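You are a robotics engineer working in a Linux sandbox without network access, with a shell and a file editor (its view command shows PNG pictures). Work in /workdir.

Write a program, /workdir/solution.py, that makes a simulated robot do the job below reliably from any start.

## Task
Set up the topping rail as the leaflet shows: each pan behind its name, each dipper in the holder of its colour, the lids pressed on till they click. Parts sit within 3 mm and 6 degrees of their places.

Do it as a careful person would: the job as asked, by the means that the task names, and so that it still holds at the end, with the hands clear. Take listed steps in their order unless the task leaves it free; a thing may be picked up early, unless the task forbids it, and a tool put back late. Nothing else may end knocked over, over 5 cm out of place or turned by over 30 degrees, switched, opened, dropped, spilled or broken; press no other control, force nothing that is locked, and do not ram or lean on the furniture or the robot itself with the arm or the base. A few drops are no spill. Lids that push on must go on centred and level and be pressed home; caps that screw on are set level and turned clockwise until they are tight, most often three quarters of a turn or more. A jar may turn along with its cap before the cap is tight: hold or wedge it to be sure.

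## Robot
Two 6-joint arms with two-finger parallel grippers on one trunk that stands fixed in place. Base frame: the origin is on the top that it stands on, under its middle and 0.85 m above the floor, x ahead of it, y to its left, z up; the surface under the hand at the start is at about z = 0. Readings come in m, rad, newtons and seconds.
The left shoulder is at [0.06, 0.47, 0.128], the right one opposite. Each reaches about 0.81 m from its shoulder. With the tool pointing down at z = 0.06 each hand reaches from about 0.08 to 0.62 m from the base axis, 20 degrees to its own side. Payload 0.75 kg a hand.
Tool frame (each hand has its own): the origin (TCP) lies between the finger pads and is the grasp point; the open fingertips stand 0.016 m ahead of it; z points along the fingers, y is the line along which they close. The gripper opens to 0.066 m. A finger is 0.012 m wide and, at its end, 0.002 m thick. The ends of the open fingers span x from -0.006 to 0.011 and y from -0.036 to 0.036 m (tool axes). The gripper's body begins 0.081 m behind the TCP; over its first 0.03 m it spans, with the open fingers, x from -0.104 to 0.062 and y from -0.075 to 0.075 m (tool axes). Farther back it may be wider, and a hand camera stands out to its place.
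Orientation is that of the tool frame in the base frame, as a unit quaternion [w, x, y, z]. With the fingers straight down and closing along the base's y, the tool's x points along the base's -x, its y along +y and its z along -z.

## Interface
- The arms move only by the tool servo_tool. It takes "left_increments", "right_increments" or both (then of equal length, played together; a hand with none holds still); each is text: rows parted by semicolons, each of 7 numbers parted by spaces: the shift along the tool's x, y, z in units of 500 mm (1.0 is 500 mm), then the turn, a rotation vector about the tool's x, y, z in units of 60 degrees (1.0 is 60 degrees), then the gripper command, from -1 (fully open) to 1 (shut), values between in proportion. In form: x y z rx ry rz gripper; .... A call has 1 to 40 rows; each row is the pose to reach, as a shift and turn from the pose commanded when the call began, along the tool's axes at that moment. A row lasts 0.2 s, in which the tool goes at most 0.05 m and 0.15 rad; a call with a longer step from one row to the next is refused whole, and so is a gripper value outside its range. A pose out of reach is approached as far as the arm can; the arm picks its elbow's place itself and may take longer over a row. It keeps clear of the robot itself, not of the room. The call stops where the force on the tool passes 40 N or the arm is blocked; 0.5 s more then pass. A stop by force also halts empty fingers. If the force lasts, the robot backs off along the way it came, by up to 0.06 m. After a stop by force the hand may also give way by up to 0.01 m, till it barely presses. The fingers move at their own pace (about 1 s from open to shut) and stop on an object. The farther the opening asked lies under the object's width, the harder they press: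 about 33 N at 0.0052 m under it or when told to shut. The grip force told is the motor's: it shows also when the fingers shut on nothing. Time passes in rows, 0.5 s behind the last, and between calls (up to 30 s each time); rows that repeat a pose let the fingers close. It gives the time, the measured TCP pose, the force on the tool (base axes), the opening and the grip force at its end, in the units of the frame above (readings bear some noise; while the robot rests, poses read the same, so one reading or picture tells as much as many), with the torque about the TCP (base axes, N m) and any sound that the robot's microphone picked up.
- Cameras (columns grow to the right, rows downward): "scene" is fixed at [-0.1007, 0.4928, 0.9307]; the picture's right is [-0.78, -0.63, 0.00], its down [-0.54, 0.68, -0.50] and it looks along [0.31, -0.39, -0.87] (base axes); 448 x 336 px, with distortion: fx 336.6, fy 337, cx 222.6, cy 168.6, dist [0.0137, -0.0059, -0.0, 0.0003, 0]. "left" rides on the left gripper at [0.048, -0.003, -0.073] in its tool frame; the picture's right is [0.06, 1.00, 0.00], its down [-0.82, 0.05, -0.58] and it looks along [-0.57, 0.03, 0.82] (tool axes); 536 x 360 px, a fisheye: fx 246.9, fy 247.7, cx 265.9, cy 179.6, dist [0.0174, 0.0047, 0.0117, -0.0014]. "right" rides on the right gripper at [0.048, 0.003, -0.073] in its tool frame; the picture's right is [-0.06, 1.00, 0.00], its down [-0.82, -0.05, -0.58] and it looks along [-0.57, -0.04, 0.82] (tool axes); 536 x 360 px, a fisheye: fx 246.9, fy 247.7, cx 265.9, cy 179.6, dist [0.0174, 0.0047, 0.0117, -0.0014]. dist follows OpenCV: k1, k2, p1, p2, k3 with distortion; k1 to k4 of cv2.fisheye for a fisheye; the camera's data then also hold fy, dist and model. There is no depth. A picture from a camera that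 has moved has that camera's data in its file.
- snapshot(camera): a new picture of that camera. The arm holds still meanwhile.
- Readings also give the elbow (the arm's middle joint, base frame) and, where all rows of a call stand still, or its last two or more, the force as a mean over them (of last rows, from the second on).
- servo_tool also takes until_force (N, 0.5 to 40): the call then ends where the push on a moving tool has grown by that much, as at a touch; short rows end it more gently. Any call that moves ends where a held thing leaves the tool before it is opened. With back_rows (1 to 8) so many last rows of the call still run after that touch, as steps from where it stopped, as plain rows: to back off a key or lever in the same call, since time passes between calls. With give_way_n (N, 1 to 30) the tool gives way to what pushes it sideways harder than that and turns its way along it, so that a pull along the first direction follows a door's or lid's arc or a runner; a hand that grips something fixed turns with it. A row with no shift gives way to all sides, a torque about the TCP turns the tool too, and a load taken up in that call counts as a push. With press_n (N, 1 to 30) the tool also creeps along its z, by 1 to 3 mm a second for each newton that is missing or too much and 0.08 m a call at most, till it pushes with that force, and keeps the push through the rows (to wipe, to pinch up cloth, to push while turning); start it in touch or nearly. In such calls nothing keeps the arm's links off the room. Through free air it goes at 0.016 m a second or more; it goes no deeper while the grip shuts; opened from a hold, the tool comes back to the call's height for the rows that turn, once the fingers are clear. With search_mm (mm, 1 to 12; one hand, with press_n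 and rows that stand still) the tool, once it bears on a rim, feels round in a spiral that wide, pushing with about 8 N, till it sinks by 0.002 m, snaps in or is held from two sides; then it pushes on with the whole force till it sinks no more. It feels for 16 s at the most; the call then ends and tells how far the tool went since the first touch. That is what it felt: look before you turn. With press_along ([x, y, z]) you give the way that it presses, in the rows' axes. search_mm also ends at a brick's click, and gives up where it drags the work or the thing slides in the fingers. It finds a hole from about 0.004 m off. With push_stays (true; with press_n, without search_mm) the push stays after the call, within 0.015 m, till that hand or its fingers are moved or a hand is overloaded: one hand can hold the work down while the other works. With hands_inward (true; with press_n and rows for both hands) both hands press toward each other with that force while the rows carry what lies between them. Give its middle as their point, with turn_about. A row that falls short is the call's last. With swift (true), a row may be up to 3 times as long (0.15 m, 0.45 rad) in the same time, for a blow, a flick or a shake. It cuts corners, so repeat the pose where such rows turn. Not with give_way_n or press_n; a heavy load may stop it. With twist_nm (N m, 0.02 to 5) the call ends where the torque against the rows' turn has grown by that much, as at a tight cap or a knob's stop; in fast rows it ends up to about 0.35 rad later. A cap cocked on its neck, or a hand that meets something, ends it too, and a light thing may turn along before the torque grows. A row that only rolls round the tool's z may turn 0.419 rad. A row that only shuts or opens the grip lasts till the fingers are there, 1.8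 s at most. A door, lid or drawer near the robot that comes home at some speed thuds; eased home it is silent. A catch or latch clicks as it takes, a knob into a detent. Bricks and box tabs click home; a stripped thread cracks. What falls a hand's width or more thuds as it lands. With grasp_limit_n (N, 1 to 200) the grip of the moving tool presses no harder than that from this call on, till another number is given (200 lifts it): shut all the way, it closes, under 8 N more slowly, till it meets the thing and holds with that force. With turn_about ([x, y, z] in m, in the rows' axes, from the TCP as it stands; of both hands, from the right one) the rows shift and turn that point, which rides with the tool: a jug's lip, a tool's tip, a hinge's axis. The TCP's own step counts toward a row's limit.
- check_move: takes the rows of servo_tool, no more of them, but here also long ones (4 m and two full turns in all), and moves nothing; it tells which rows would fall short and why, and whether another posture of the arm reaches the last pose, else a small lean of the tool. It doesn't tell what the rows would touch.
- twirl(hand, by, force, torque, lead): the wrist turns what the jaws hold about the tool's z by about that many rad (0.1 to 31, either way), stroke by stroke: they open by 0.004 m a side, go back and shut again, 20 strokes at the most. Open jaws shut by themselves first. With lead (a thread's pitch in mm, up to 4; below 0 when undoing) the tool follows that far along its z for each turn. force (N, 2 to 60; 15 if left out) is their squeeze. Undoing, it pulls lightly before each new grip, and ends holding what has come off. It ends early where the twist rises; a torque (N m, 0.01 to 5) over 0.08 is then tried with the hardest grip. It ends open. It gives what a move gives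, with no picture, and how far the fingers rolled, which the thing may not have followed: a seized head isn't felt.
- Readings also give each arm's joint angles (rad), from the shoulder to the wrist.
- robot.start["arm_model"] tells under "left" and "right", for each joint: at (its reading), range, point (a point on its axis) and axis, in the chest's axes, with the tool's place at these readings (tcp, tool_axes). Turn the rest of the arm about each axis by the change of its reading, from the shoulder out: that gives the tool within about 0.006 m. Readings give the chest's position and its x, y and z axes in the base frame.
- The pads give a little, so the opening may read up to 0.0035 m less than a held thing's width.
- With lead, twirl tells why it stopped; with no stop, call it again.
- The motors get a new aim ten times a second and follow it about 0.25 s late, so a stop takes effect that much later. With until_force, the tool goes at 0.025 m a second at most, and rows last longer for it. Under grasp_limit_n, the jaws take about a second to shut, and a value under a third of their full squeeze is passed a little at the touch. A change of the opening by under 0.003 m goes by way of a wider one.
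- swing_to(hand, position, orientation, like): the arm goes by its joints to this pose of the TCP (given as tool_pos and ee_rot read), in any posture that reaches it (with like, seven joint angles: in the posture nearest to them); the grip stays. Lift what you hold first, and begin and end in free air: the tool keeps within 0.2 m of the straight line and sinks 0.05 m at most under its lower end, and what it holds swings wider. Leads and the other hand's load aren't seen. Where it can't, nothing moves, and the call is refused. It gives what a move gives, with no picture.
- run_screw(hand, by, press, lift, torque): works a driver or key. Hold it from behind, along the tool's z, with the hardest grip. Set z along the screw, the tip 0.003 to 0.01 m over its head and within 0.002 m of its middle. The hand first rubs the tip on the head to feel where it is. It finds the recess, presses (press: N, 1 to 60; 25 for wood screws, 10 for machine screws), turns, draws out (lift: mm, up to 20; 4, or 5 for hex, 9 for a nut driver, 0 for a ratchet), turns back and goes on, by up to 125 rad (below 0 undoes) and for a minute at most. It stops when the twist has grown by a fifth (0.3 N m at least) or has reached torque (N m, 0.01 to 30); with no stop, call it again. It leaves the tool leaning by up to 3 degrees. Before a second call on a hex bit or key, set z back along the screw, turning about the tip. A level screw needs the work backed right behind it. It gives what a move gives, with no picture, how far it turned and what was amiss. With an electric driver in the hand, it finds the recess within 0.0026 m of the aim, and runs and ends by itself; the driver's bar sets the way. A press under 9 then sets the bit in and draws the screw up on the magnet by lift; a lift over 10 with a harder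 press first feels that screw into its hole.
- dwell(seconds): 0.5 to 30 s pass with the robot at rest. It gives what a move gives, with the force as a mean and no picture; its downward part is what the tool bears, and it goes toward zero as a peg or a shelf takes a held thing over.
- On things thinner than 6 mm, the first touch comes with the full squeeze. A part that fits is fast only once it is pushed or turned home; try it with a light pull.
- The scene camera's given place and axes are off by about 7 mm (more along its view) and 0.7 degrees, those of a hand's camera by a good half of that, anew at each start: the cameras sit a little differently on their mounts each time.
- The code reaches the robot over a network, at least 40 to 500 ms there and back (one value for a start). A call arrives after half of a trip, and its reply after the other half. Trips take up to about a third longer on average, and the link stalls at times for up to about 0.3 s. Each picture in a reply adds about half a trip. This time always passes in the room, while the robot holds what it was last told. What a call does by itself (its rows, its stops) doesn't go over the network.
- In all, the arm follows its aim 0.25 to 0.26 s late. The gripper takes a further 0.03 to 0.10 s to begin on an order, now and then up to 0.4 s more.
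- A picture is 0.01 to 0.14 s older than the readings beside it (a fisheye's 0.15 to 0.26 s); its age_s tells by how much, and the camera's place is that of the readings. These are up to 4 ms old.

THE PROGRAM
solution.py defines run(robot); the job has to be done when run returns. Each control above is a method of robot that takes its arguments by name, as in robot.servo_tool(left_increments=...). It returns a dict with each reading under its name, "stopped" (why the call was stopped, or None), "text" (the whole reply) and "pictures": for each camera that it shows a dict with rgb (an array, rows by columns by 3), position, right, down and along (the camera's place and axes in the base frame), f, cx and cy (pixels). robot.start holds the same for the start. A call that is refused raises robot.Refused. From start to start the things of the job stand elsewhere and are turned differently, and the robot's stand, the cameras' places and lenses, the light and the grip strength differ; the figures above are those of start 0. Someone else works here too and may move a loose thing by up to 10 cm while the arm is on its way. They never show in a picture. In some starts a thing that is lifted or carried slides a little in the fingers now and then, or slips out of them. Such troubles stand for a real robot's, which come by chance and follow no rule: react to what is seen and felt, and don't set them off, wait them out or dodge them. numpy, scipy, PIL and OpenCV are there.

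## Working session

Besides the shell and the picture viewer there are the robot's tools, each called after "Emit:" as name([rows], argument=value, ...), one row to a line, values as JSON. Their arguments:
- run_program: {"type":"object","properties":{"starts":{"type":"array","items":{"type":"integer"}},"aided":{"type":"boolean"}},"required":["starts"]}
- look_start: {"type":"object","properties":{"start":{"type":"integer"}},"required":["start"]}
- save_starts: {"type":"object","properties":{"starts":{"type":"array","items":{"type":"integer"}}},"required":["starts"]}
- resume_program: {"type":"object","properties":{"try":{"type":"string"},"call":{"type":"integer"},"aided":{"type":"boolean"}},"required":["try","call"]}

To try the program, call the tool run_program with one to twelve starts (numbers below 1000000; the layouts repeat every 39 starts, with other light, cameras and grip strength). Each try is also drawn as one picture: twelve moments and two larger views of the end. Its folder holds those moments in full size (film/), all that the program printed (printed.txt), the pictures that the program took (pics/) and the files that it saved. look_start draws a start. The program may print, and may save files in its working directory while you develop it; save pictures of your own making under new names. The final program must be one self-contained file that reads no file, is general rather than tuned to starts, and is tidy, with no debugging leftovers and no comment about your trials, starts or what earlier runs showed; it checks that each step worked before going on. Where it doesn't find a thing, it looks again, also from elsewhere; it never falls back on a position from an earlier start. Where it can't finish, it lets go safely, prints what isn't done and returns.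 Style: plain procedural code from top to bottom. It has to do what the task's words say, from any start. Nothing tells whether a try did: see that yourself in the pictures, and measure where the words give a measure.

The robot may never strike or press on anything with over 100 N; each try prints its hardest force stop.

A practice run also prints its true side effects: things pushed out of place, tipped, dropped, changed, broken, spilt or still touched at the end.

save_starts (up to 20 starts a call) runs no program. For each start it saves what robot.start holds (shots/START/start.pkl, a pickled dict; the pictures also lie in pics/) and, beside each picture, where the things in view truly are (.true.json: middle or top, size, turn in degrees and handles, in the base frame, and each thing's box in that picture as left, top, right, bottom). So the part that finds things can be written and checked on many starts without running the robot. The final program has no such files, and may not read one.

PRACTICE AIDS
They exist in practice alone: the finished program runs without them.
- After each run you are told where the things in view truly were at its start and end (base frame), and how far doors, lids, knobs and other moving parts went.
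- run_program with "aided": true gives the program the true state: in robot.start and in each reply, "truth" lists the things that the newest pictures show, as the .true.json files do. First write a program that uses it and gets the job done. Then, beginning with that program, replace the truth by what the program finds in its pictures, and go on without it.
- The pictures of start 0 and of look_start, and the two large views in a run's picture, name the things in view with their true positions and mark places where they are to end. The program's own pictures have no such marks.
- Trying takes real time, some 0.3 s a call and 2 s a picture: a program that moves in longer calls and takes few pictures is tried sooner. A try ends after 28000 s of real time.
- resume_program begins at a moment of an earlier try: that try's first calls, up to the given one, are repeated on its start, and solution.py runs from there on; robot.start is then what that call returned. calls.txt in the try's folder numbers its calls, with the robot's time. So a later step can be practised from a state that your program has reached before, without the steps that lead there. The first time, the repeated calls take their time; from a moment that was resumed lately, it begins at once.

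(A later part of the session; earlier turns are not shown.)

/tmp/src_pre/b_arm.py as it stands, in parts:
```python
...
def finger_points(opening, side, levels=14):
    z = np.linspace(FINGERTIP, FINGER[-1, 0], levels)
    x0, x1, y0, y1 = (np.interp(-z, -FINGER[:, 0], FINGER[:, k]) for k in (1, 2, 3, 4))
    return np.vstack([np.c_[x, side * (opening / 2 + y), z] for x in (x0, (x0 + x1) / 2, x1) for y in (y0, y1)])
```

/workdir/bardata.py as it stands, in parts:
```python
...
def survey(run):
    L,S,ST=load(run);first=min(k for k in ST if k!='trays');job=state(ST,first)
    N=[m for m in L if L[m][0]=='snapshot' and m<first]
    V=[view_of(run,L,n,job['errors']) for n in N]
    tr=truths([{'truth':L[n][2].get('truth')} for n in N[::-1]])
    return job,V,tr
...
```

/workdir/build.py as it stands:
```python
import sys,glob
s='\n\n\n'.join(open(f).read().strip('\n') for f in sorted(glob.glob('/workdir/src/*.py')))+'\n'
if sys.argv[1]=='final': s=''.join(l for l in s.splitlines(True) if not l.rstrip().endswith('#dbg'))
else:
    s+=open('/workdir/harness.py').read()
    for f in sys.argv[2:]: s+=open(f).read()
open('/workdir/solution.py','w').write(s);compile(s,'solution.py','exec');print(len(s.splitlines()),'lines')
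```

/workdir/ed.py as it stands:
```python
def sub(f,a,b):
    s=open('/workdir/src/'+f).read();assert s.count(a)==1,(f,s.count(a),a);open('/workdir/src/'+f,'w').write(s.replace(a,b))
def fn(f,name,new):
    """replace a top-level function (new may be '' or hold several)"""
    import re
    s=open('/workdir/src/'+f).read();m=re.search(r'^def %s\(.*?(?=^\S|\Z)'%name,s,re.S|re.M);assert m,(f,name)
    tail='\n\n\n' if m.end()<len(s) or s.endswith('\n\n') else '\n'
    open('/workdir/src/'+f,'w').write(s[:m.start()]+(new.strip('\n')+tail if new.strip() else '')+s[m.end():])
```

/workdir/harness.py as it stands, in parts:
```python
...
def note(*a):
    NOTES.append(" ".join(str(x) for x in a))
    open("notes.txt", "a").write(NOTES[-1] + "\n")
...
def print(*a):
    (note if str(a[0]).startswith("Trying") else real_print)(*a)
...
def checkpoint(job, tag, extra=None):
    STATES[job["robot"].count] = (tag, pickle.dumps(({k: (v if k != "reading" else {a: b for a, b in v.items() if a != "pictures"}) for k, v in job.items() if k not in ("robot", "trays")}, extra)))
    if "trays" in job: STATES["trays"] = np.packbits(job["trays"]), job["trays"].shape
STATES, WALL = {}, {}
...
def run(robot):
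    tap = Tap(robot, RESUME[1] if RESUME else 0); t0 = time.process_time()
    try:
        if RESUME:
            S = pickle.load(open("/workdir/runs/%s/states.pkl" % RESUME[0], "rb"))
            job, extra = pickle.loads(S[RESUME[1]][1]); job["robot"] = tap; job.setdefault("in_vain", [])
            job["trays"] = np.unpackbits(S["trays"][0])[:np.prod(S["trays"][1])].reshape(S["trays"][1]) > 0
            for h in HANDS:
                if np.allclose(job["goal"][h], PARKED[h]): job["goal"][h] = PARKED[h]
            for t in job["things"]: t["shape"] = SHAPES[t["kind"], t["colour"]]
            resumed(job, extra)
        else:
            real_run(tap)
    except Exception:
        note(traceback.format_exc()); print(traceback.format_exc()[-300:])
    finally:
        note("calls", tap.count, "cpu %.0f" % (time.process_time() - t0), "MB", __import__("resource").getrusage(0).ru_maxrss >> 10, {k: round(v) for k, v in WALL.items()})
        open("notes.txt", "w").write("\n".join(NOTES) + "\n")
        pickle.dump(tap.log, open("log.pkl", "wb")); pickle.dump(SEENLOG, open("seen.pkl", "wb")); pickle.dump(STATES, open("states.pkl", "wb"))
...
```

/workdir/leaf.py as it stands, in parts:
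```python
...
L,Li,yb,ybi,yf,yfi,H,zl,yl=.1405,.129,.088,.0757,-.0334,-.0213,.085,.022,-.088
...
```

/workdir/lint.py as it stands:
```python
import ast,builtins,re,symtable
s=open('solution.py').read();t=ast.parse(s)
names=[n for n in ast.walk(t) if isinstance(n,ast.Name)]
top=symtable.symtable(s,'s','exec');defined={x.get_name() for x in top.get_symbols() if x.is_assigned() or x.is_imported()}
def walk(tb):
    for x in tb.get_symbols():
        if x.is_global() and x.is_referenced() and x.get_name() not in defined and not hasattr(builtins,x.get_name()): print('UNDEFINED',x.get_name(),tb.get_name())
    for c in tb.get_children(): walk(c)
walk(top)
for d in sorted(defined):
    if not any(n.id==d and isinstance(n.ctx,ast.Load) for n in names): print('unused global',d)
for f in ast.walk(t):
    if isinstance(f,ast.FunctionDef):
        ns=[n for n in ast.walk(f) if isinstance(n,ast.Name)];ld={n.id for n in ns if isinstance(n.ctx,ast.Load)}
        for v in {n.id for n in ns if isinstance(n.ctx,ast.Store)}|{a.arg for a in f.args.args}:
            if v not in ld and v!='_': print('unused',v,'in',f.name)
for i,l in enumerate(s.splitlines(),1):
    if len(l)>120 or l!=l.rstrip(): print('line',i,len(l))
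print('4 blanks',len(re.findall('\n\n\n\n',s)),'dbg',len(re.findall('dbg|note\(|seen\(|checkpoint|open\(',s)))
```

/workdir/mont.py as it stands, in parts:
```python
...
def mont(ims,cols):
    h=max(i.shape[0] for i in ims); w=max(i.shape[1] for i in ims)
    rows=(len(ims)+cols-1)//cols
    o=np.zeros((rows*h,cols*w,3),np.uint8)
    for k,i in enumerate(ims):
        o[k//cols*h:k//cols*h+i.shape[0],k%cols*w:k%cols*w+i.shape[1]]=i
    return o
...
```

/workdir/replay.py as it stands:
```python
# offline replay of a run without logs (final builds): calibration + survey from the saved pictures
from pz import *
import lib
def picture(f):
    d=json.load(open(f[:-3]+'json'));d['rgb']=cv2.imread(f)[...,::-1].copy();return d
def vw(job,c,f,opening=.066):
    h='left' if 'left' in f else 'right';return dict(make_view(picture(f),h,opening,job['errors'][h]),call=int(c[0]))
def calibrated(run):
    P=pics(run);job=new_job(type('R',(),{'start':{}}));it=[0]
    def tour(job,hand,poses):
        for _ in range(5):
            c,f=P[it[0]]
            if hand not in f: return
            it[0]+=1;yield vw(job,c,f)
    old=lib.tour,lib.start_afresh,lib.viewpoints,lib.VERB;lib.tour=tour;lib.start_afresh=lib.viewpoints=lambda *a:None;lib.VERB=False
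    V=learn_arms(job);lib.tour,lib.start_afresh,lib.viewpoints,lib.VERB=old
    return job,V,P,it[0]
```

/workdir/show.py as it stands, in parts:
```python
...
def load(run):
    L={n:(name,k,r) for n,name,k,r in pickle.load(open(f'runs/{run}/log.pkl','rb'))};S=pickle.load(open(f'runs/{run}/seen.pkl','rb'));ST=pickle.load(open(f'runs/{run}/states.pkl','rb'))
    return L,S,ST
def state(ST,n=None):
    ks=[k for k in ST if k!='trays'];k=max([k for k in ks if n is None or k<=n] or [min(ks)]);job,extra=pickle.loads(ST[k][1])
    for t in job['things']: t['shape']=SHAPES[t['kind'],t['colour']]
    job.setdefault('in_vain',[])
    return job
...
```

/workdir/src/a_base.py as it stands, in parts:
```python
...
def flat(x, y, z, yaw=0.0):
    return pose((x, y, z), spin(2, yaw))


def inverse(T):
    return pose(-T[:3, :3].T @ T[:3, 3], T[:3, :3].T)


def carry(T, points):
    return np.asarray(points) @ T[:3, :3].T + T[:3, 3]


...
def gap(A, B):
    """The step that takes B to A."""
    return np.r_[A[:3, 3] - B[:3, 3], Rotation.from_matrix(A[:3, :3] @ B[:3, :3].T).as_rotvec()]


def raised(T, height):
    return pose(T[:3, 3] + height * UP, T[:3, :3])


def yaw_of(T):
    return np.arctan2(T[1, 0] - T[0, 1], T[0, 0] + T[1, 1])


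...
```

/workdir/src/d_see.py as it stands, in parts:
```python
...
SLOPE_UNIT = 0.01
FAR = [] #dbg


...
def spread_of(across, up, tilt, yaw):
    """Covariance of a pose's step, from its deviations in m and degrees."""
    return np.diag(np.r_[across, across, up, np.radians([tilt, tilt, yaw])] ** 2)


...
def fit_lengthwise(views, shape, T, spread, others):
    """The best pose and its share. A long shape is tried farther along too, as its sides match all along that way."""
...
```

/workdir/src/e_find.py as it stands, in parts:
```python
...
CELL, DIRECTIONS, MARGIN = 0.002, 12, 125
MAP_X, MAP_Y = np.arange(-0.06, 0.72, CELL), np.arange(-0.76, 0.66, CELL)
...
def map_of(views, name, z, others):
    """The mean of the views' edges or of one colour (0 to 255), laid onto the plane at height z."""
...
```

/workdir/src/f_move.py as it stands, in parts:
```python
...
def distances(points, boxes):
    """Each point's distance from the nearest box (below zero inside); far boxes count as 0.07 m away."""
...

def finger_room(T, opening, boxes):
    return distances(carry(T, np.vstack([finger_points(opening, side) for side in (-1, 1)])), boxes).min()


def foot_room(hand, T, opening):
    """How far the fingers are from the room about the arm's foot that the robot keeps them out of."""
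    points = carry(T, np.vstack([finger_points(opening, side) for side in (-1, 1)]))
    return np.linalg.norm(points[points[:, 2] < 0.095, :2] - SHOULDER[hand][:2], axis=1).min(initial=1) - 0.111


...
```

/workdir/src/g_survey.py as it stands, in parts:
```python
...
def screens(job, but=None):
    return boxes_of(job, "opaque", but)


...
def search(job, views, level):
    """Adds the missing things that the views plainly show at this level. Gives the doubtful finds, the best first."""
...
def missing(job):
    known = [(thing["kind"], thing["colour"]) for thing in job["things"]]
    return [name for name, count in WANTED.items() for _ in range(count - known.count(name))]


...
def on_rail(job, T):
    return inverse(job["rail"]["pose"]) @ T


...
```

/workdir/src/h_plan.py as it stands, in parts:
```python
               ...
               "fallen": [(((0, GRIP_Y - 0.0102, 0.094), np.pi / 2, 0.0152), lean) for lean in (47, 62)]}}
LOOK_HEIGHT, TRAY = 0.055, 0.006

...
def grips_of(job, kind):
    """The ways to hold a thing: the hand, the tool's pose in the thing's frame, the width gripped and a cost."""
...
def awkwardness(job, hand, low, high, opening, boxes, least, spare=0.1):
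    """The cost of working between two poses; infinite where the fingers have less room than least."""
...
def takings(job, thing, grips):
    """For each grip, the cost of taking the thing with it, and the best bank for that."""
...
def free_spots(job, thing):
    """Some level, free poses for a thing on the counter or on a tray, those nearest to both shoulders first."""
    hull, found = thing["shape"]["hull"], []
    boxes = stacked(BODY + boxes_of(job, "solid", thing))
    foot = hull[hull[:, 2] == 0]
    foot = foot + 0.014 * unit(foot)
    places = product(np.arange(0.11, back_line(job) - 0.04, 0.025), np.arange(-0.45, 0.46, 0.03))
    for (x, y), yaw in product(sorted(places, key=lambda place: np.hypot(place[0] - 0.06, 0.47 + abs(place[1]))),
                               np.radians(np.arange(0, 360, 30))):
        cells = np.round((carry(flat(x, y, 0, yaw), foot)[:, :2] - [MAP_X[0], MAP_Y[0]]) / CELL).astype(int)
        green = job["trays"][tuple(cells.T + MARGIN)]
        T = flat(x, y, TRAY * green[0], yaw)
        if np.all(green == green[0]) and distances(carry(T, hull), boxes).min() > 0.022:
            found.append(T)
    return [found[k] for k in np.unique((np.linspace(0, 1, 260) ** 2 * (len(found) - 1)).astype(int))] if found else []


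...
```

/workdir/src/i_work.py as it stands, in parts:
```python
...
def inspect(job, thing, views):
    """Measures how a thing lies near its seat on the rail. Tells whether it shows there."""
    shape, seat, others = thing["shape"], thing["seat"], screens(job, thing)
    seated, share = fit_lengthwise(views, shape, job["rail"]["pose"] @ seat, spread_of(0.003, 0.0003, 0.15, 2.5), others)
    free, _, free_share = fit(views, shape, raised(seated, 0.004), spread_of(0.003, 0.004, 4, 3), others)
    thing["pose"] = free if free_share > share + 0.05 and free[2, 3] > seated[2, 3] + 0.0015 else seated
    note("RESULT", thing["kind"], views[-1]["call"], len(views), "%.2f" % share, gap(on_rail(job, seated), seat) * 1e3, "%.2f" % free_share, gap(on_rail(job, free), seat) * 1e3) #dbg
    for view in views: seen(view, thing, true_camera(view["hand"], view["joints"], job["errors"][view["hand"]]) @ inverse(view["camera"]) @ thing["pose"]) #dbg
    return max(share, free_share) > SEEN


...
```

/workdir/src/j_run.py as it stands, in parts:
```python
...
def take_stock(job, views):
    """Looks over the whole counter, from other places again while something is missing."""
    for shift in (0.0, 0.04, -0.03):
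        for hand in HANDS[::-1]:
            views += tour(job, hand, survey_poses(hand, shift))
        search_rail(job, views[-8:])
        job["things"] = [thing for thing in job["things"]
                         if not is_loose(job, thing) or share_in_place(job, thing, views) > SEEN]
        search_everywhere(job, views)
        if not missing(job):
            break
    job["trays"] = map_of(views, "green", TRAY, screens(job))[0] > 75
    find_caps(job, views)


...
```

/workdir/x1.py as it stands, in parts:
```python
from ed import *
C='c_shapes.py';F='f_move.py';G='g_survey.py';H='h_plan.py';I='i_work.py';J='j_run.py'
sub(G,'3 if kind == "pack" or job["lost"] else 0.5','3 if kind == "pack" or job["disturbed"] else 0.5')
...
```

```bash
cd /workdir; export OMP_NUM_THREADS=1 OPENBLAS_NUM_THREADS=1; python3 - <<'E'
from ed import *
sub('d_see.py','FAR = [] #dbg\n','')
s=open('src/d_see.py').read();import re
s=re.sub(r'    FAR\.append.*\n','    note("FAR", "%.2f" % share, [(round(t[2], 2), round(1e3 * np.linalg.norm(gap(t[1], near)[:3]))) for t in tries[1:] if t[0] > share]) if any(t[0] > share for t in tries[1:]) else None #dbg\n',s);open('src/d_see.py','w').write(s)
sub('j_run.py','''    job["trays"] = map_of(views, "green", TRAY, screens(job))[0] > 75
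''','''    bare = map_of(views, "green", TRAY, screens(job))[0] <= 75
    job["trays"] = CELL * cv2.distanceTransform(bare.astype(np.uint8), cv2.DIST_L2, 5)
''')
fn('f_move.py','finger_room','''
def fingers_at(T, opening):
    return carry(T, np.vstack([finger_points(opening, side) for side in (-1, 1)]))


def finger_room(T, opening, boxes):
    return distances(fingers_at(T, opening), boxes).min()
''')
sub('f_move.py','''    points = carry(T, np.vstack([finger_points(opening, side) for side in (-1, 1)]))
    return np.linalg''','''    points = fingers_at(T, opening)
    return np.linalg''')
fn('h_plan.py','cost_at','''
def off_trays(job, points):
    """How far points are from the nearest tray, seen from above."""
    cells = np.round((points[:, :2] - [MAP_X[0], MAP_Y[0]]) / CELL).astype(int) + MARGIN
    return job["trays"][tuple(np.clip(cells, 0, np.array(job["trays"].shape) - 1).T)]


def cost_at(job, grip, T, boxes):
    """The cost of taking a thing or setting it down with the tool at T."""
    hand, opening = grip["hand"], grip["open"]
    cost = awkwardness(job, hand, T, raised(T, LOOK_HEIGHT), opening, boxes[hand], 0.0015)
    if cost == np.inf:
        return cost
    fingers = fingers_at(T, opening)
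    in_rim = np.minimum(TRAY_RIM - fingers[:, 2], 0.005 - off_trays(job, fingers)).max()
    return cost + 250 * max(0.0, 0.012 - foot_room(hand, T, opening)) + 300 * max(0.0, in_rim)
''')
sub('h_plan.py','LOOK_HEIGHT, TRAY = 0.055, 0.006','LOOK_HEIGHT, TRAY, TRAY_RIM = 0.055, 0.006, 0.009')
sub('h_plan.py','''        cells = np.round((carry(flat(x, y, 0, yaw), foot)[:, :2] - [MAP_X[0], MAP_Y[0]]) / CELL).astype(int)
        green = job["trays"][tuple(cells.T + MARGIN)]
''','''        green = off_trays(job, carry(flat(x, y, 0, yaw), foot)) == 0
''')
s=open('harness.py').read()
s=s.replace('np.packbits(job["trays"]), job','np.packbits(job["trays"] == 0), job')
s=s.replace('''job["trays"] = np.unpackbits(S["trays"][0])[:np.prod(S["trays"][1])].reshape(S["trays"][1]) > 0''','''job["trays"] = CELL * cv2.distanceTransform(1 - np.unpackbits(S["trays"][0])[:np.prod(S["trays"][1])].reshape(S["trays"][1]), cv2.DIST_L2, 5)''')
open('harness.py','w').write(s)
E
cat > x10.py <<'E'
from replay import *
job,V,P,k=calibrated('024_start155')
V+=[vw(job,c,f) for c,f in P[k:] if int(c[0])<86]
lib.VERB=False;search(job,V,.003);print(missing(job))
bare=map_of(V,'green',TRAY,screens(job))[0]<=75;job['trays']=CELL*cv2.distanceTransform(bare.astype(np.uint8),cv2.DIST_L2,5)
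bar=[t for t in job['things'] if t['kind']=='bar' and t['pose'][1,3]<-.2][0];print(bar['pose'][:3,3],np.degrees(yaw_of(bar['pose'])))
print('room along the bar',[off_trays(job,carry(bar['pose'],[[-.007,y,0],[.007,y,0]])).min().round(4) for y in (-.04,-.024,-.012,0,.012,.024,.04)])
G=list(grips_of(job,'bar'));c,b=takings(job,bar,G)
for k in np.argsort(c+[g['cost'] for g in G])[:8]: print(G[k]['name'][1:],'%.2f %.2f'%(c[k],G[k]['cost']),np.degrees(b[k]),(bar['pose']@G[k]['tool'])[:3,3])
im=cv2.cvtColor(np.uint8(255*bare),cv2.COLOR_GRAY2BGR)
for t in job['things']:
    for p in carry(t['pose'],t['shape']['hull']): im[tuple(np.round((p[:2]-[MAP_X[0],MAP_Y[0]])/CELL).astype(int)+MARGIN)]=(0,0,255)
cv2.imwrite('v/a.png',cv2.resize(im[MARGIN:-MARGIN,MARGIN:-MARGIN][::-1,::-1],None,fx=1.6,fy=1.6,interpolation=cv2.INTER_NEAREST))
E
python3 x10.py
```

```text
[]
[ 0.13 -0.3   0.  ] 9.27515931878796
room along the bar [np.float32(0.0088), np.float32(0.008), np.float32(0.008), np.float32(0.0064), np.float32(0.0064), np.float32(0.008), np.float32(0.008)]
('right', (0, -0.012, 0.004), 1.5707963267948966, np.float64(0.0)) 1.28 0.03 0.0 [ 0.13 -0.31  0.02]
('right', (0, 0.012, 0.004), 1.5707963267948966, np.float64(0.20943951023931956)) 1.11 0.30 14.999999999999998 [ 0.13 -0.29  0.02]
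('right', (0, 0, 0.004), 1.5707963267948966, np.float64(0.0)) 1.43 0.02 14.999999999999998 [ 0.13 -0.3   0.02]
('right', (0, 0, 0.004), 1.5707963267948966, np.float64(0.20943951023931956)) 1.31 0.15 0.0 [ 0.13 -0.3   0.02]
('right', (0, -0.012, 0.004), -1.5707963267948966, np.float64(0.0)) 1.37 0.17 0.0 [ 0.13 -0.32  0.02]
('right', (0, 0.012, 0.004), -1.5707963267948966, np.float64(-0.20943951023931956)) 1.55 0.10 0.0 [ 0.13 -0.3   0.02]
('right', (0, 0, 0.004), 1.5707963267948966, np.float64(-0.20943951023931956)) 1.58 0.08 20.0 [ 0.13 -0.3   0.02]
('right', (0, -0.012, 0.004), 1.5707963267948966, np.float64(-0.20943951023931956)) 1.59 0.10 20.0 [ 0.13 -0.31  0.02]
```

View /workdir/v/a.png

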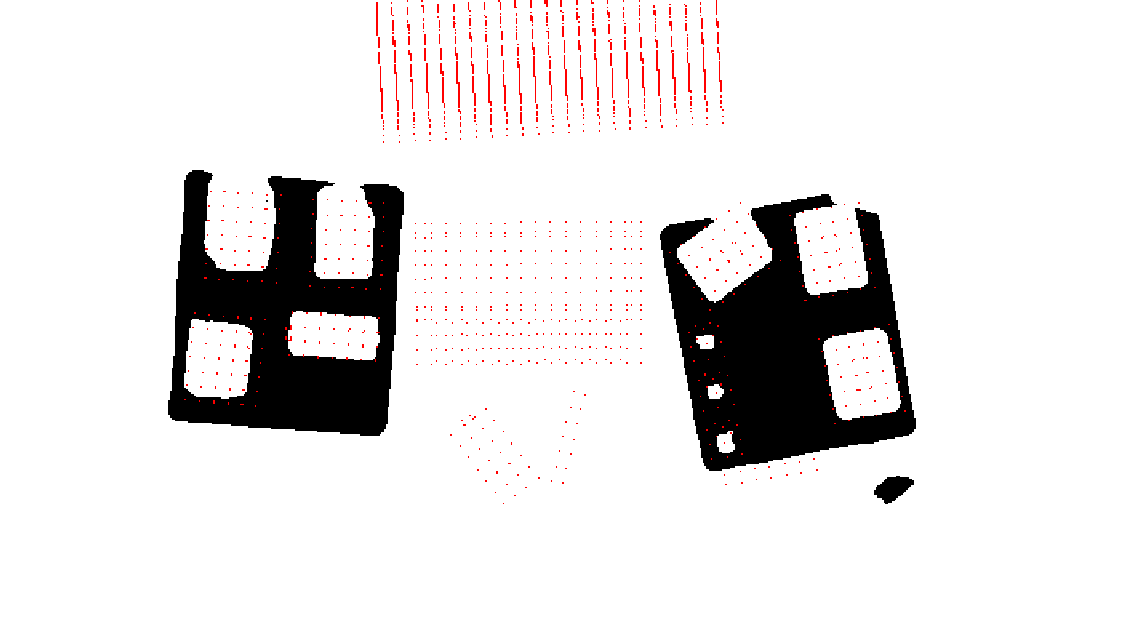

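```bash
cd /workdir; export OMP_NUM_THREADS=1 OPENBLAS_NUM_THREADS=1; python3 - <<'E'
from ed import *
sub('j_run.py','''    bare = map_of(views, "green", TRAY, screens(job))[0] <= 75
    job["trays"] = CELL * cv2.distanceTransform(bare.astype(np.uint8), cv2.DIST_L2, 5)
''','''    job["trays"] = tray_map(job, views)
''')
sub('h_plan.py','''def off_trays(job''','''def tray_map(job, views):
    """A map of the distance from the nearest tray."""
    green = (map_of(views, "green", TRAY, screens(job))[0] > 75).astype(np.uint8)
    bare = np.ones_like(green)
    for outline in cv2.findContours(green, cv2.RETR_EXTERNAL, cv2.CHAIN_APPROX_SIMPLE)[0]:
        if cv2.contourArea(outline) > 0.003 / CELL ** 2:
            cv2.fillConvexPoly(bare, cv2.convexHull(outline), 0)
    return CELL * cv2.distanceTransform(bare, cv2.DIST_L2, 5)


def off_trays(job''')
sub('h_plan.py','300 * max(0.0, in_rim)','400 * max(0.0, in_rim)')
sub('i_work.py','''    seated, share = fit_lengthwise(views, shape, job["rail"]["pose"] @ seat, spread_of(0.003, 0.0003, 0.15, 2.5), others)''','''    seated, share = fit_lengthwise(views, shape, seat, spread_of(0.003, 0.0003, 0.15, 2.5), others)''')
sub('i_work.py','''    shape, seat, others = thing["shape"], thing["seat"], screens(job, thing)''','''    shape, seat, others = thing["shape"], job["rail"]["pose"] @ thing["seat"], screens(job, thing)''')
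sub('i_work.py','''gap(on_rail(job, seated), seat) * 1e3, "%.2f" % free_share, gap(on_rail(job, free), seat) * 1e3)''','''gap(on_rail(job, seated), thing["seat"]) * 1e3, "%.2f" % free_share, gap(on_rail(job, free), thing["seat"]) * 1e3)''')
E
cat > x11.py <<'E'
from bardata import *
ims=[]
for run in sys.argv[1:]:
    run=run.split('/')[-1];job,V,tr=survey(run);d=tray_map(job,V);g=map_of(V,'green',TRAY,screens(job))[0]
    im=np.dstack([np.uint8(255*(d>0))]*3);im[...,1]=np.maximum(im[...,1],g//2);im[g>75,0]=60
    for t in job['things']:
        for p in carry(t['pose'],t['shape']['hull']): im[tuple(np.round((p[:2]-[MAP_X[0],MAP_Y[0]])/CELL).astype(int)+MARGIN)]=(0,0,255)
    ims.append(cv2.resize(im[MARGIN+30:-MARGIN-50,MARGIN+50:-MARGIN-40][::-1,::-1],None,fx=.6,fy=.6,interpolation=cv2.INTER_AREA))
cv2.imwrite('v/a.png',mont(ims,4))
E
python3 x11.py runs/023_* runs/021_*; python3 build.py final; python3 lint.py 2>/dev/null
```

```text
1979 lines
unused global run
4 blanks 1 dbg 0
```

View /workdir/v/a.png

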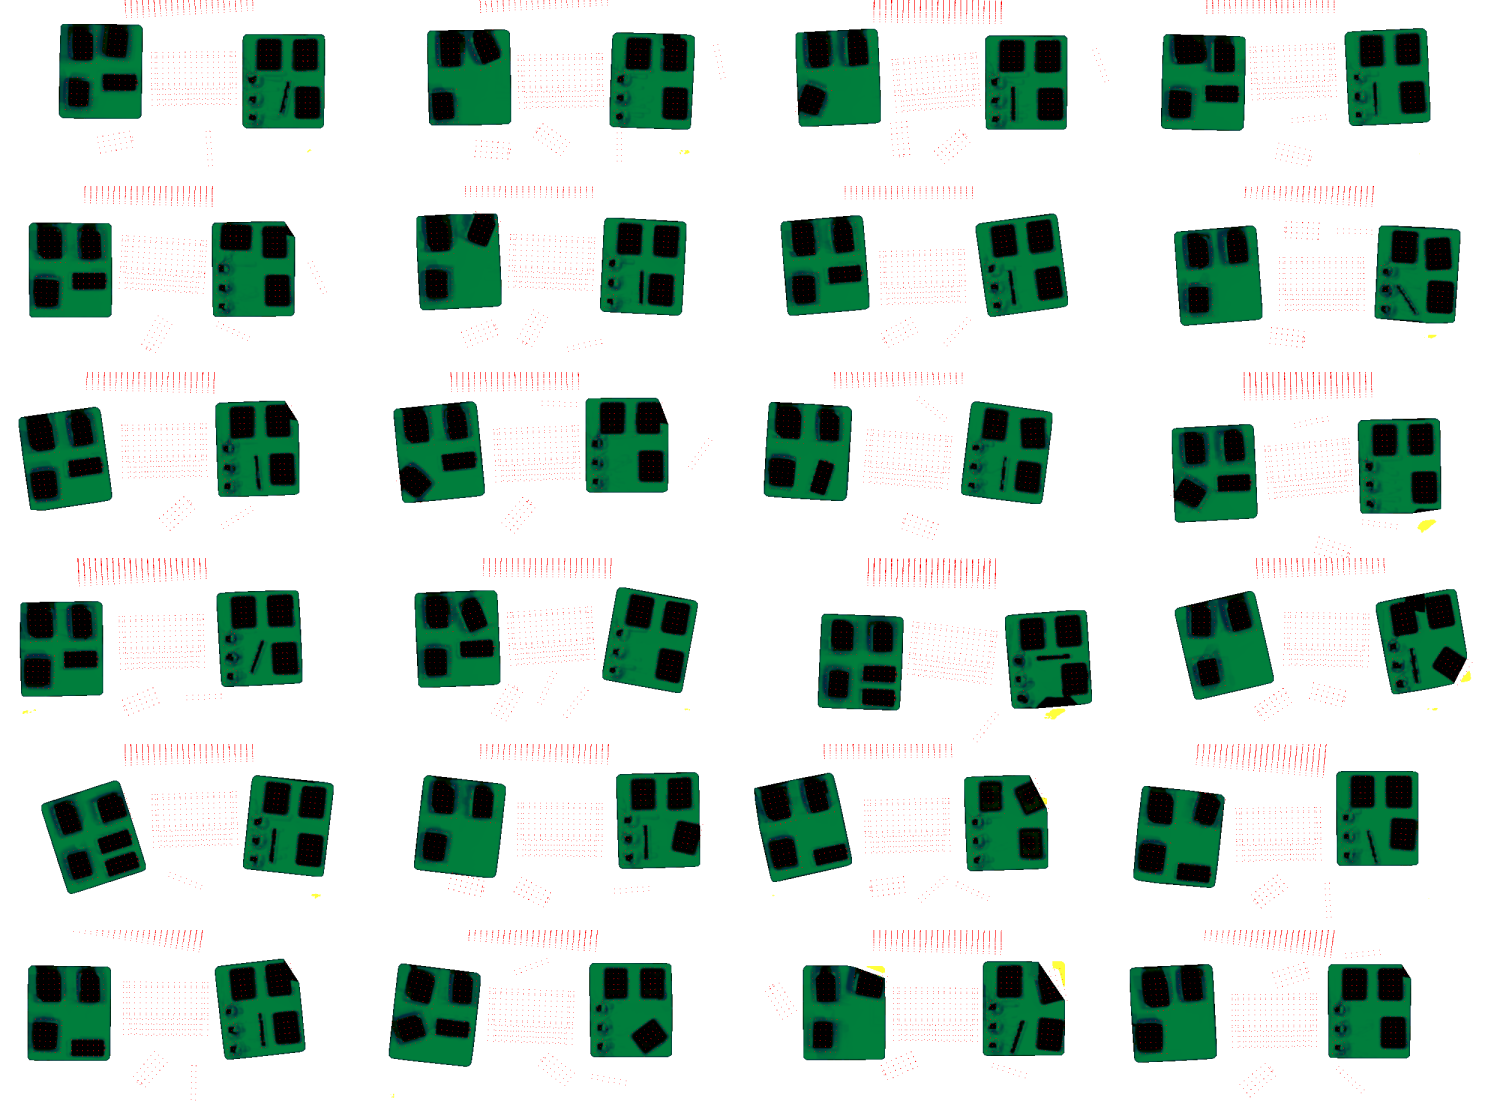

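```bash
cd /workdir; export OMP_NUM_THREADS=1 OPENBLAS_NUM_THREADS=1; cat > x12.py <<'E'
from show import *
import re
rows=[]
for run in sorted(glob.glob('runs/02[013]_*')+glob.glob('runs/019_*')):
    run=run[5:];L,S,ST=load(run);N=open(f'runs/{run}/notes.txt').read()
    mv=[int(x) for x in re.findall(r'MOVE bar \w+ call (\d+)',N)]
    if not mv: continue
    own={}
    for m in re.finditer(r'RESULT pack (\d+) \d+ [\d.]+ \[(.*?)\]',N): own.setdefault(int(m[1]),[]).append(np.array(m[2].split(),float))
    n=max(own);tr=[t for k in L if n-12<=k<=mv[0]+12 for t in L[k][2].get('truth') or []]
    rail=[t for t in tr if t['name']=='topping rail'][-1];R=flat(*rail['centre'][:2],0,np.radians(rail['yaw']))
    job=state(ST,mv[0]+3)
    for th in job['things']:
        if th['kind']!='pack': continue
        mine=on_rail(job,th['pose'])[:3,3]
        c=[(carry(inverse(R),t['centre']),t) for t in tr if t['name']=='ice pack'];c=[x for x in c if np.linalg.norm((x[0]-mine)[:2])<.01]
        if c: rows.append((*mine[:2],*c[-1][0][:2],np.sign(on_rail(job,th['pose'])[0,0])));size=c[-1][1]['size']
a=np.array(rows)*1e3;print(size,rail['size'],len(a),(a[:,4]<0).sum())
for s in (-1,1):
    b=a[np.sign(a[:,0])==s];print(s,len(b),'own x %.2f sd %.2f y %.2f sd %.2f | true x %.2f sd %.2f y %.2f sd %.2f | diff %.2f sd %.2f'%(b[:,0].mean(),b[:,0].std(),b[:,1].mean(),b[:,1].std(),b[:,2].mean(),b[:,2].std(),b[:,3].mean(),b[:,3].std(),(b[:,2]-b[:,0]).mean(),(b[:,2]-b[:,0]).std()));print(np.sort(b[:,0]).round(1))
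E
python3 x12.py; sed -n 1,60p leaf.py | cut -c1-200
```

```text
[0.114, 0.054, 0.022] [0.281, 0.176, 0.085] 76 0
-1 38 own x -63.06 sd 0.77 y 27.68 sd 0.81 | true x -60.62 sd 0.84 y 27.67 sd 0.89 | diff 2.45 sd 0.46
[-64.3 -64.2 -64.1 -64.1 -64.  -64.  -64.  -63.9 -63.9 -63.8 -63.7 -63.5 -63.5 -63.5 -63.4 -63.3 -63.2 -63.2 -63.  -63.  -63.  -62.9 -62.8 -62.7 -62.7 -62.6 -62.6 -62.5 -62.5 -62.4 -62.4 -62.3 -62.3
 -62.3 -62.1 -62.1 -61.3 -61.3]
1 38 own x 62.52 sd 0.75 y 27.46 sd 0.83 | true x 64.90 sd 0.83 y 27.65 sd 0.98 | diff 2.39 sd 0.50
[60.7 61.2 61.4 61.6 61.7 61.7 61.8 61.8 61.8 61.9 62.1 62.2 62.2 62.3 62.3 62.3 62.3 62.4 62.5 62.6 62.6 62.6 62.6 62.8 62.8 62.9 63.  63.1 63.1 63.3 63.3 63.3 63.4 63.5 63.6 63.6 63.6 64. ]
from cal0 import *;from mont import mont
from scipy.optimize import minimize
from scipy.ndimage import map_coordinates
V=views('006_start0')
n=np.array([.0-.891,0.016,.454]);u=np.array([-.017,-1,0]);w=np.cross(n,u)
L,Li,yb,ybi,yf,yfi,H,zl,yl=.1405,.129,.088,.0757,-.0334,-.0213,.085,.022,-.088
def pts(E): return np.vstack([np.array(a)+(np.array(b)-a)*np.linspace(.05,.95,40)[:,None] for a,b in E])
def pr(x,P): q=np.c_[P,np.ones(len(P))]@np.r_[x,1].reshape(3,4).T;return q[:,:2]/q[:,2:]
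ims=[]
for i,y0,sh,panel in ((3,.10,(0,0),2),(5,.10,(-1,-1),2),(7,0.0,None,3)):
    im=np.uint8(np.mean([ortho(V[k],np.array([.559+.51*.17,y0,.17]),u,-w,(-.06,.06),(-.045,.045),.00015,0) for k in (i,i+1)],0))
    g=np.log(im.astype(np.float32).max(2)+5);rid=lambda s:cv2.GaussianBlur(g,(0,0),s*2)-cv2.GaussianBlur(g,(0,0),s)
    E=[([-L,yf,H],[L,yf,H]),([-L,yf,H],[-L,yb,H]),([L,yf,H],[L,yb,H]),([-L,yf,H],[-L,yf,zl]),([L,yf,H],[L,yf,zl]),([L,yb,H],[L,yb,0]),([-L,yl,zl],[L,yl,zl]),([-L,yl,0],[L,yl,0]),([-L,yl,zl],[-L,yf,zl]
    P=pts(E);x0=np.array([1645,615,-30,380,384,-1062,-1333,357,0,0,0.]);sc=np.array([100,100,100,10,100,100,100,10,.1,.1,.1])
    score=lambda R,uv:-map_coordinates(R,uv[:,::-1].T,order=1,mode='nearest').mean()*100
    R=rid(4);b=min(((score(R,pr(x0,P)+[a,c]),a,c) for a in range(-80,80,3) for c in range(-60,60,3)));x=x0.copy();x[3]+=b[1];x[7]+=b[2]
    for s in (5,3,2): R=rid(s);x=x+sc*minimize(lambda d:score(R,pr(x+d*sc,P)),np.zeros(11),method='BFGS',options=dict(eps=1e-2)).x
    def pack(c,l,z,y=.0272,h=.027): 
        a,b=c-l,c+l;return [([a,y-h,z],[b,y-h,z]),([a,y+h,z],[b,y+h,z]),([a,y-h,z],[a,y+h,z]),([b,y-h,z],[b,y+h,z]),([a,y-h,z-.022],[b,y-h,z-.022]),([a,y-h,z],[a,y-h,z-.022]),([b,y-h,z],[b,y-h,z-.022]
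    if panel==2:
        f=lambda p:pts(pack(p[0],p[2],p[3])+pack(p[1],p[2],p[3]))
        z=min(np.arange(.08,.15,.001),key=lambda z:score(R,pr(x,f([-.063,.063,.055,z]))))
        p=minimize(lambda p:score(R,pr(x,f(p/1e3))),[-63,63,55,z*1e3],method='Nelder-Mead').x;print(p);Q=f(p/1e3)
    else:
        Q=pts([pack(c,.055,.028)[k] for c in (-.063,.063) for k in (1,2,3)])
    for a in pr(x,np.vstack([P[::3],Q[::3]])): cv2.circle(im,tuple(np.int32(np.round(a))),1,(0,255,0),-1)
    ims.append(im[50:530,50:720])
cv2.imwrite('v/b.png',mont(ims[::2],2))
```

```bash
cd /workdir; for f in $(grep -l "MISPLACED" runs/0{19,20,21,23}_*/notes.txt); do echo $f; grep -B3 -A45 "MISPLACED" $f | grep "RESULT\|MISPL\|drag\|TROUBLE\|MOVE" | cut -c1-105 | awk '/MOVE/{print; if(++n>=1) exit} !/MOVE/{print}'; done 2>/dev/null | head -80
```

```text
runs/019_start39/notes.txt
RESULT pack 147 4 0.88 [ 1.5  1.5 -0.1 -0.   0.2  5.6] 0.88 [ 1.8  1.6 -0.8 -1.5 -1.3  6.9]
RESULT pack 147 4 0.91 [ 0.2  2.8 -0.1 -0.1 -0.  -2.3] 0.92 [ 1.   3.2 -1.5 14.4 26.1  0.6]
MISPLACED pack
drag [-2.8  0.2  0. ] [-0.5  2.3 -4.2  4.3 -1.3  4.6] [2.3, -3.0, 10.5]
drag [-2.8  2.3  0. ] [-4.   1.6 -4.5 12.1  5.7 -5.2] [11.3, -12.2, 0.7]
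drag [-2.6  2.3  0. ] [-3.6  2.5 -4.2 13.7  6.7 -4.8] [11.2, -11.4, 2.9]
drag [-2.1  1.8  0. ] [-3.1  2.9 -4.5 12.6  5.2 -4.4] [10.5, -12.9, 1.9]
drag [-2.  -0.9  0. ] [-2.6  2.7 -4.4 12.7  5.  -2.8] [10.2, -11.8, 2.5]
drag [-1.8 -0.9  0. ] [-4.3  1.7 -4.4 12.7  4.8 -6.9] [10.7, -10.2, 1.2]
drag [-1.6 -0.9  0. ] [-4.6  0.5 -4.6 13.   4.9 -8. ] [10.1, -8.8, 0.4]
drag [-1.5 -0.7  0. ] [-5.3 -0.2 -4.4 13.1  4.9 -9.4] [12.2, -10.2, 1.6]
drag [-1.2 -0.7  0. ] [-6.1 -1.  -4.5 13.   5.  -9.6] [12.1, -10.0, 0.8]
drag [-1.1 -0.7  0. ] [ -6.   -0.8  -4.5  12.    6.2 -10.6] [9.4, -7.4, 0.8]
drag [-0.9 -2.1  0. ] [-4.3  0.5 -4.3 12.2  3.9 -5.5] [10.4, -11.5, 2.6]
RESULT pack 182 4 0.86 [ 1.4  1.9 -0.1 -0.   0.  13.1] 0.88 [  2.9   1.5  -2.8  -3.1 -30.8  14.3]
MISPLACED pack
RESULT pack 182 4 0.92 [-0.5  0.8 -0.2 -0.   0.2  1.6] 0.91 [ -0.5   0.5  -0.6 -19.6   4.4   1.7]
drag [-1.9  1.4  0. ] [-0.5 -2.1 -4.5 -4.8 -0.9  4.3] [2.4, 4.8, 8.6]
drag [-2.   1.2  0. ] [-4.2  0.5 -4.4 -8.6  3.   4.5] [4.2, 2.3, 8.8]
drag [-2.  1.  0.] [-6.2  1.5 -4.4 -8.4  3.2  5.7] [6.6, 8.7, 7.9]
drag [-1.9  0.9  0. ] [-8.   2.2 -4.4 -5.9  5.9  9.5] [4.3, 3.8, 1.6]
drag [-1.9  0.9  0. ] [-8.8  2.6 -4.3 -7.5  7.2 11.1] [13.0, 13.7, 1.7]
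drag [-1.7  0.6  0. ] [-0.3 -3.  -4.6 -9.   5.  -4.2] [4.7, 8.8, -0.8]
drag [-1.7  0.8  0. ] [-1.5 -1.9 -4.5 -7.7  3.6  0.9] [5.2, 8.2, -1.5]
drag [-1.8  0.8  0. ] [-0.9 -2.1 -4.3 -7.7  3.5 -1.5] [8.7, 14.0, -0.9]
drag [-1.7  0.7  0. ] [-2.2 -1.1 -4.5 -7.6  3.3  1.6] [9.6, 13.6, 0.2]
drag [-1.5  0.6  0. ] [-0.7 -2.2 -4.4 -7.4  2.9 -1.2] [9.2, 13.8, -0.2]
drag [-1.2  0.3  0. ] [-1.5 -2.1 -4.4 -7.4  2.8 -1.1] [8.2, 11.4, -1.6]
drag [-1.1 -0.   0. ] [-2.6 -1.5 -4.3 -7.5  2.8  1.4] [11.3, 17.0, -0.1]
RESULT pack 222 4 0.86 [ 0.4  1.2 -0.1 -0.1 -0.   9.8] 0.86 [ 0.4  1.1 -0.1 -8.9 -2.2  9. ]
RESULT pack 222 4 0.86 [-0.6  1.  -0.1 -0.1 -0.1 -0.6] 0.86 [-0.7  0.9 -0.6 -9.8 -3.9 -0.1]
runs/019_start42/notes.txt
RESULT pack 192 4 0.86 [-2.2 -0.2 -0.2 -0.  -0.5 14.9] 0.87 [-2.4 -0.2 -0.9  0.6 -9.  14.6]
MISPLACED pack
RESULT pack 192 4 0.91 [ 0.1 -0.9 -0.1  0.1 -0.1 22. ] 0.91 [ 0.1 -0.8 -0.2  8.9 -1.4 22.1]
drag [-0.2  2.2  0. ] [-1.8  0.6 -3.6  7.4  8.   1.6] [-2.4, -2.1, 16.9]
drag [-0.4  1.9  0. ] [-2.8  4.4 -3.6 17.6  9.   1.7] [-6.9, -14.5, 13.7]
drag [-0.7  1.5  0. ] [-3.4  5.6 -3.6 19.2  7.7  3.1] [-6.7, -15.1, 13.9]
drag [-0.9  2.7  0. ] [-4.5  6.5 -3.6 21.2  9.2  4.5] [-6.7, -15.7, 14.5]
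drag [-1.1  2.4  0. ] [-5.5  8.5 -3.6 25.4 10.2  7. ] [-7.0, -17.4, 14.4]
drag [-1.8  0.1  0. ] [-7.5  8.8 -3.5 25.2 10.6  8.2] [-7.3, -18.2, 17.3]
RESULT pack 221 4 0.89 [ 2.6 -2.3 -0.1 -0.  -0.2 13.2] 0.89 [ 2.7 -2.3 -0.5 -2.5 -8.7 12.5]
MISPLACED pack
RESULT pack 221 4 0.76 [ 0.1 -1.2 -0.   0.  -0.1 33.2] 0.76 [ 0.1 -1.1 -0.1  0.1 -2.4 33.9]
drag [-2.3 -2.6  0. ] [-1.   0.2 -4.1 -1.1  5.1  3.2] [1.1, 1.4, 16.4]
drag [-2.1 -2.7  0. ] [ -2.9  -2.4  -4.6 -10.5  12.4   5. ] [7.8, 10.3, 3.3]
drag [-1.8 -2.2  0. ] [ -3.4  -3.   -4.5 -16.2  15.4  -1.5] [7.4, 11.3, 4.4]
drag [-1.4 -1.2  0. ] [ -3.4  -3.   -4.6 -17.3  14.5  -1.3] [6.9, 10.3, 3.6]
drag [-1.3 -0.9  0. ] [ -3.4  -2.9  -4.5 -15.8  15.8  -1.4] [6.7, 10.5, 3.7]
drag [-1.1 -0.7  0. ] [ -3.3  -2.7  -4.4 -17.   14.7  -1.7] [8.0, 10.9, 3.8]
drag [-0.9 -0.5  0. ] [ -4.2  -3.3  -4.4 -17.2  15.2  -2. ] [7.6, 9.4, 6.0]
drag [-0.8 -0.6  0. ] [ -4.5  -3.   -4.5 -18.6  18.8  -2.1] [7.8, 9.7, 2.0]
drag [-0.7 -0.4  0. ] [ -4.8  -3.1  -4.5 -18.6  18.2  -2.1] [8.3, 9.7, 2.3]
RESULT pack 254 4 0.91 [ 1.3 -0.8 -0.1 -0.2 -0.1 11.5] 0.92 [  1.4  -1.2  -0.4 -28.7 -15.2  13.4]
RESULT pack 254 4 0.79 [ 0.5 -1.  -0.1 -0.2  0.1 13.9] 0.79 [  0.8  -1.5  -0.8 -46.6  -2.7  13.1]
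MOVE bar right call 255 [ 224.1 -457.6    5.3] to [-45.   27.3  71. ] tool [ 0.  -2.5 20. ] [ 0.  0. -1.]
runs/020_start83/notes.txt
RESULT dipper 629 4 0.85 [  0.1   0.3  -0.    1.4   1.2 -16.5] 0.86 [-0.1  1.  -0.1  8.9  5.4 -6.9]
RESULT dipper 629 4 0.84 [ -1.8   1.7   0.    0.    0.1 -38.2] 0.85 [ -2.1   1.6   0.5  -0.2  -1.  -48.8]
MISPLACED dipper
RESULT dipper 629 4 0.86 [ 0.9 -0.1 -0.1  0.9 -0.2 -9.3] 0.88 [  0.3   0.4   0.1   9.3  -3.1 -15.8]
MOVE dipper left call 630 [287.8  51.   21.8] to [  0.  -60.2  22. ] tool [  0.   19.9 108. ] [ 0.  0. -1
runs/020_start90/notes.txt
RESULT pack 132 4 0.91 [ 1.8  1.7 -0.1  0.1  0.3 16.3] 0.92 [ 2.   2.  -0.4 23.6 16.2 17.8]
MISPLACED pack
drag [-1.5  1.9  0. ] [-0.6 -0.7 -5.3 -3.3 -3.6  2. ] [2.2, 3.5, 13.5]
drag [-1.8 -0.7  0. ] [-3.8  1.7 -5.4 -3.  -1.2  7.9] [-7.9, -15.0, 5.7]
RESULT pack 153 4 0.86 [ 0.9  1.9 -0.2  0.  -0.3 18.3] 0.87 [  1.1   2.4  -0.8  39.2 -17.1  16.8]
MOVE pack left call 156 [265.4 247.4   8.9] to [135.  -0.   0.] tool [37.5  0.  26. ] [ 0.  0. -1.] bank 
runs/021_start130/notes.txt
RESULT pack 194 4 0.91 [  2.2   1.3   0.1  -0.    0.1 -10.4] 0.91 [  2.3   1.4   0.4   2.9  -0.5 -10.8]
MISPLACED pack
drag [-1.3  2.2 -0. ] [-0.3 -0.7 -4.4 -4.7  0.2 -3.6] [3.6, 3.8, 13.0]
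drag [-1.3  3.6  0. ] [-2.8  2.9 -4.4 -0.2  0.9 11.8] [-7.8, -11.7, 5.9]
drag [-1.5  3.   0. ] [-4.6  5.4 -4.5  1.9 -0.8 17.5] [-9.0, -13.5, 7.0]
drag [-1.7  0.6  0. ] [-6.5  6.2 -4.6  3.6  0.3 22.4] [-6.7, -13.4, 6.0]
drag [-1.7  0.2  0. ] [-8.2  6.4 -4.5  3.5  2.6 21.1] [6.5, 2.8, 6.8]
drag [-1.7 -0.1  0. ] [-9.8  6.4 -4.3 -3.1  5.  22.3] [11.6, 6.7, 2.9]
RESULT pack 222 4 0.85 [  0.2   1.   -0.    0.   -0.1 -11.8] 0.86 [  0.5   1.2   0.6  10.1 -17.7 -10.8]
```

```bash
cd /workdir && export OMP_NUM_THREADS=1 OPENBLAS_NUM_THREADS=1 && python build.py final && python lint.py; wc -l solution.py; ls; ls src
```

```text
1979 lines
unused global run
4 blanks 1 dbg 0
1979 solution.py
P0.pkl
ba.py
ba0.pkl
ba1.pkl
ba1.py
bardata.py
bart.py
bd0.pkl
bd1.pkl
body.py
body2.pkl
body3.py
body4.py
body5.py
build.py
cal.pkl
cal0.py
capt.py
capv.py
chg.py
data.py
dbgway.py
ed.py
errs.pkl
exp1.py
exp2.py
exp3.py
exp4.py
exp5.py
exp6.py
explib.py
fin.py
final_v1.py
fr.py
harness.py
holderr.py
jl.py
kin.py
kincal0.py
kincal1.py
kincal2.py
leaf.py
lib.py
lidshift.py
lint.py
mont.py
movetest.py
mv.py
p0.txt
p1.txt
packs.py
partfit.py
pics
plantest.py
pz.py
railfit.py
replay.py
runs
shots
show.py
slid.py
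solution.py
src
src_ba
src_v1
src_v2
src_v3
src_v4
src_v5
src_v6
start0
summ.py
t.py
tr.py
up.py
v
vis.py
x1.py
x10.py
x11.py
x12.py
x2.py
x3.py
x4.py
x5.py
x6.py
x7.py
x8.py
x9.py
a_base.py
b_arm.py
c_shapes.py
d_see.py
e_find.py
f_move.py
g_survey.py
h_plan.py
i_work.py
j_run.py/workdir/lint.py:19: SyntaxWarning: invalid escape sequence '\('
  print('4 blanks',len(re.findall('\n\n\n\n',s)),'dbg',len(re.findall('dbg|note\(|seen\(|checkpoint|open\(',s)))
```

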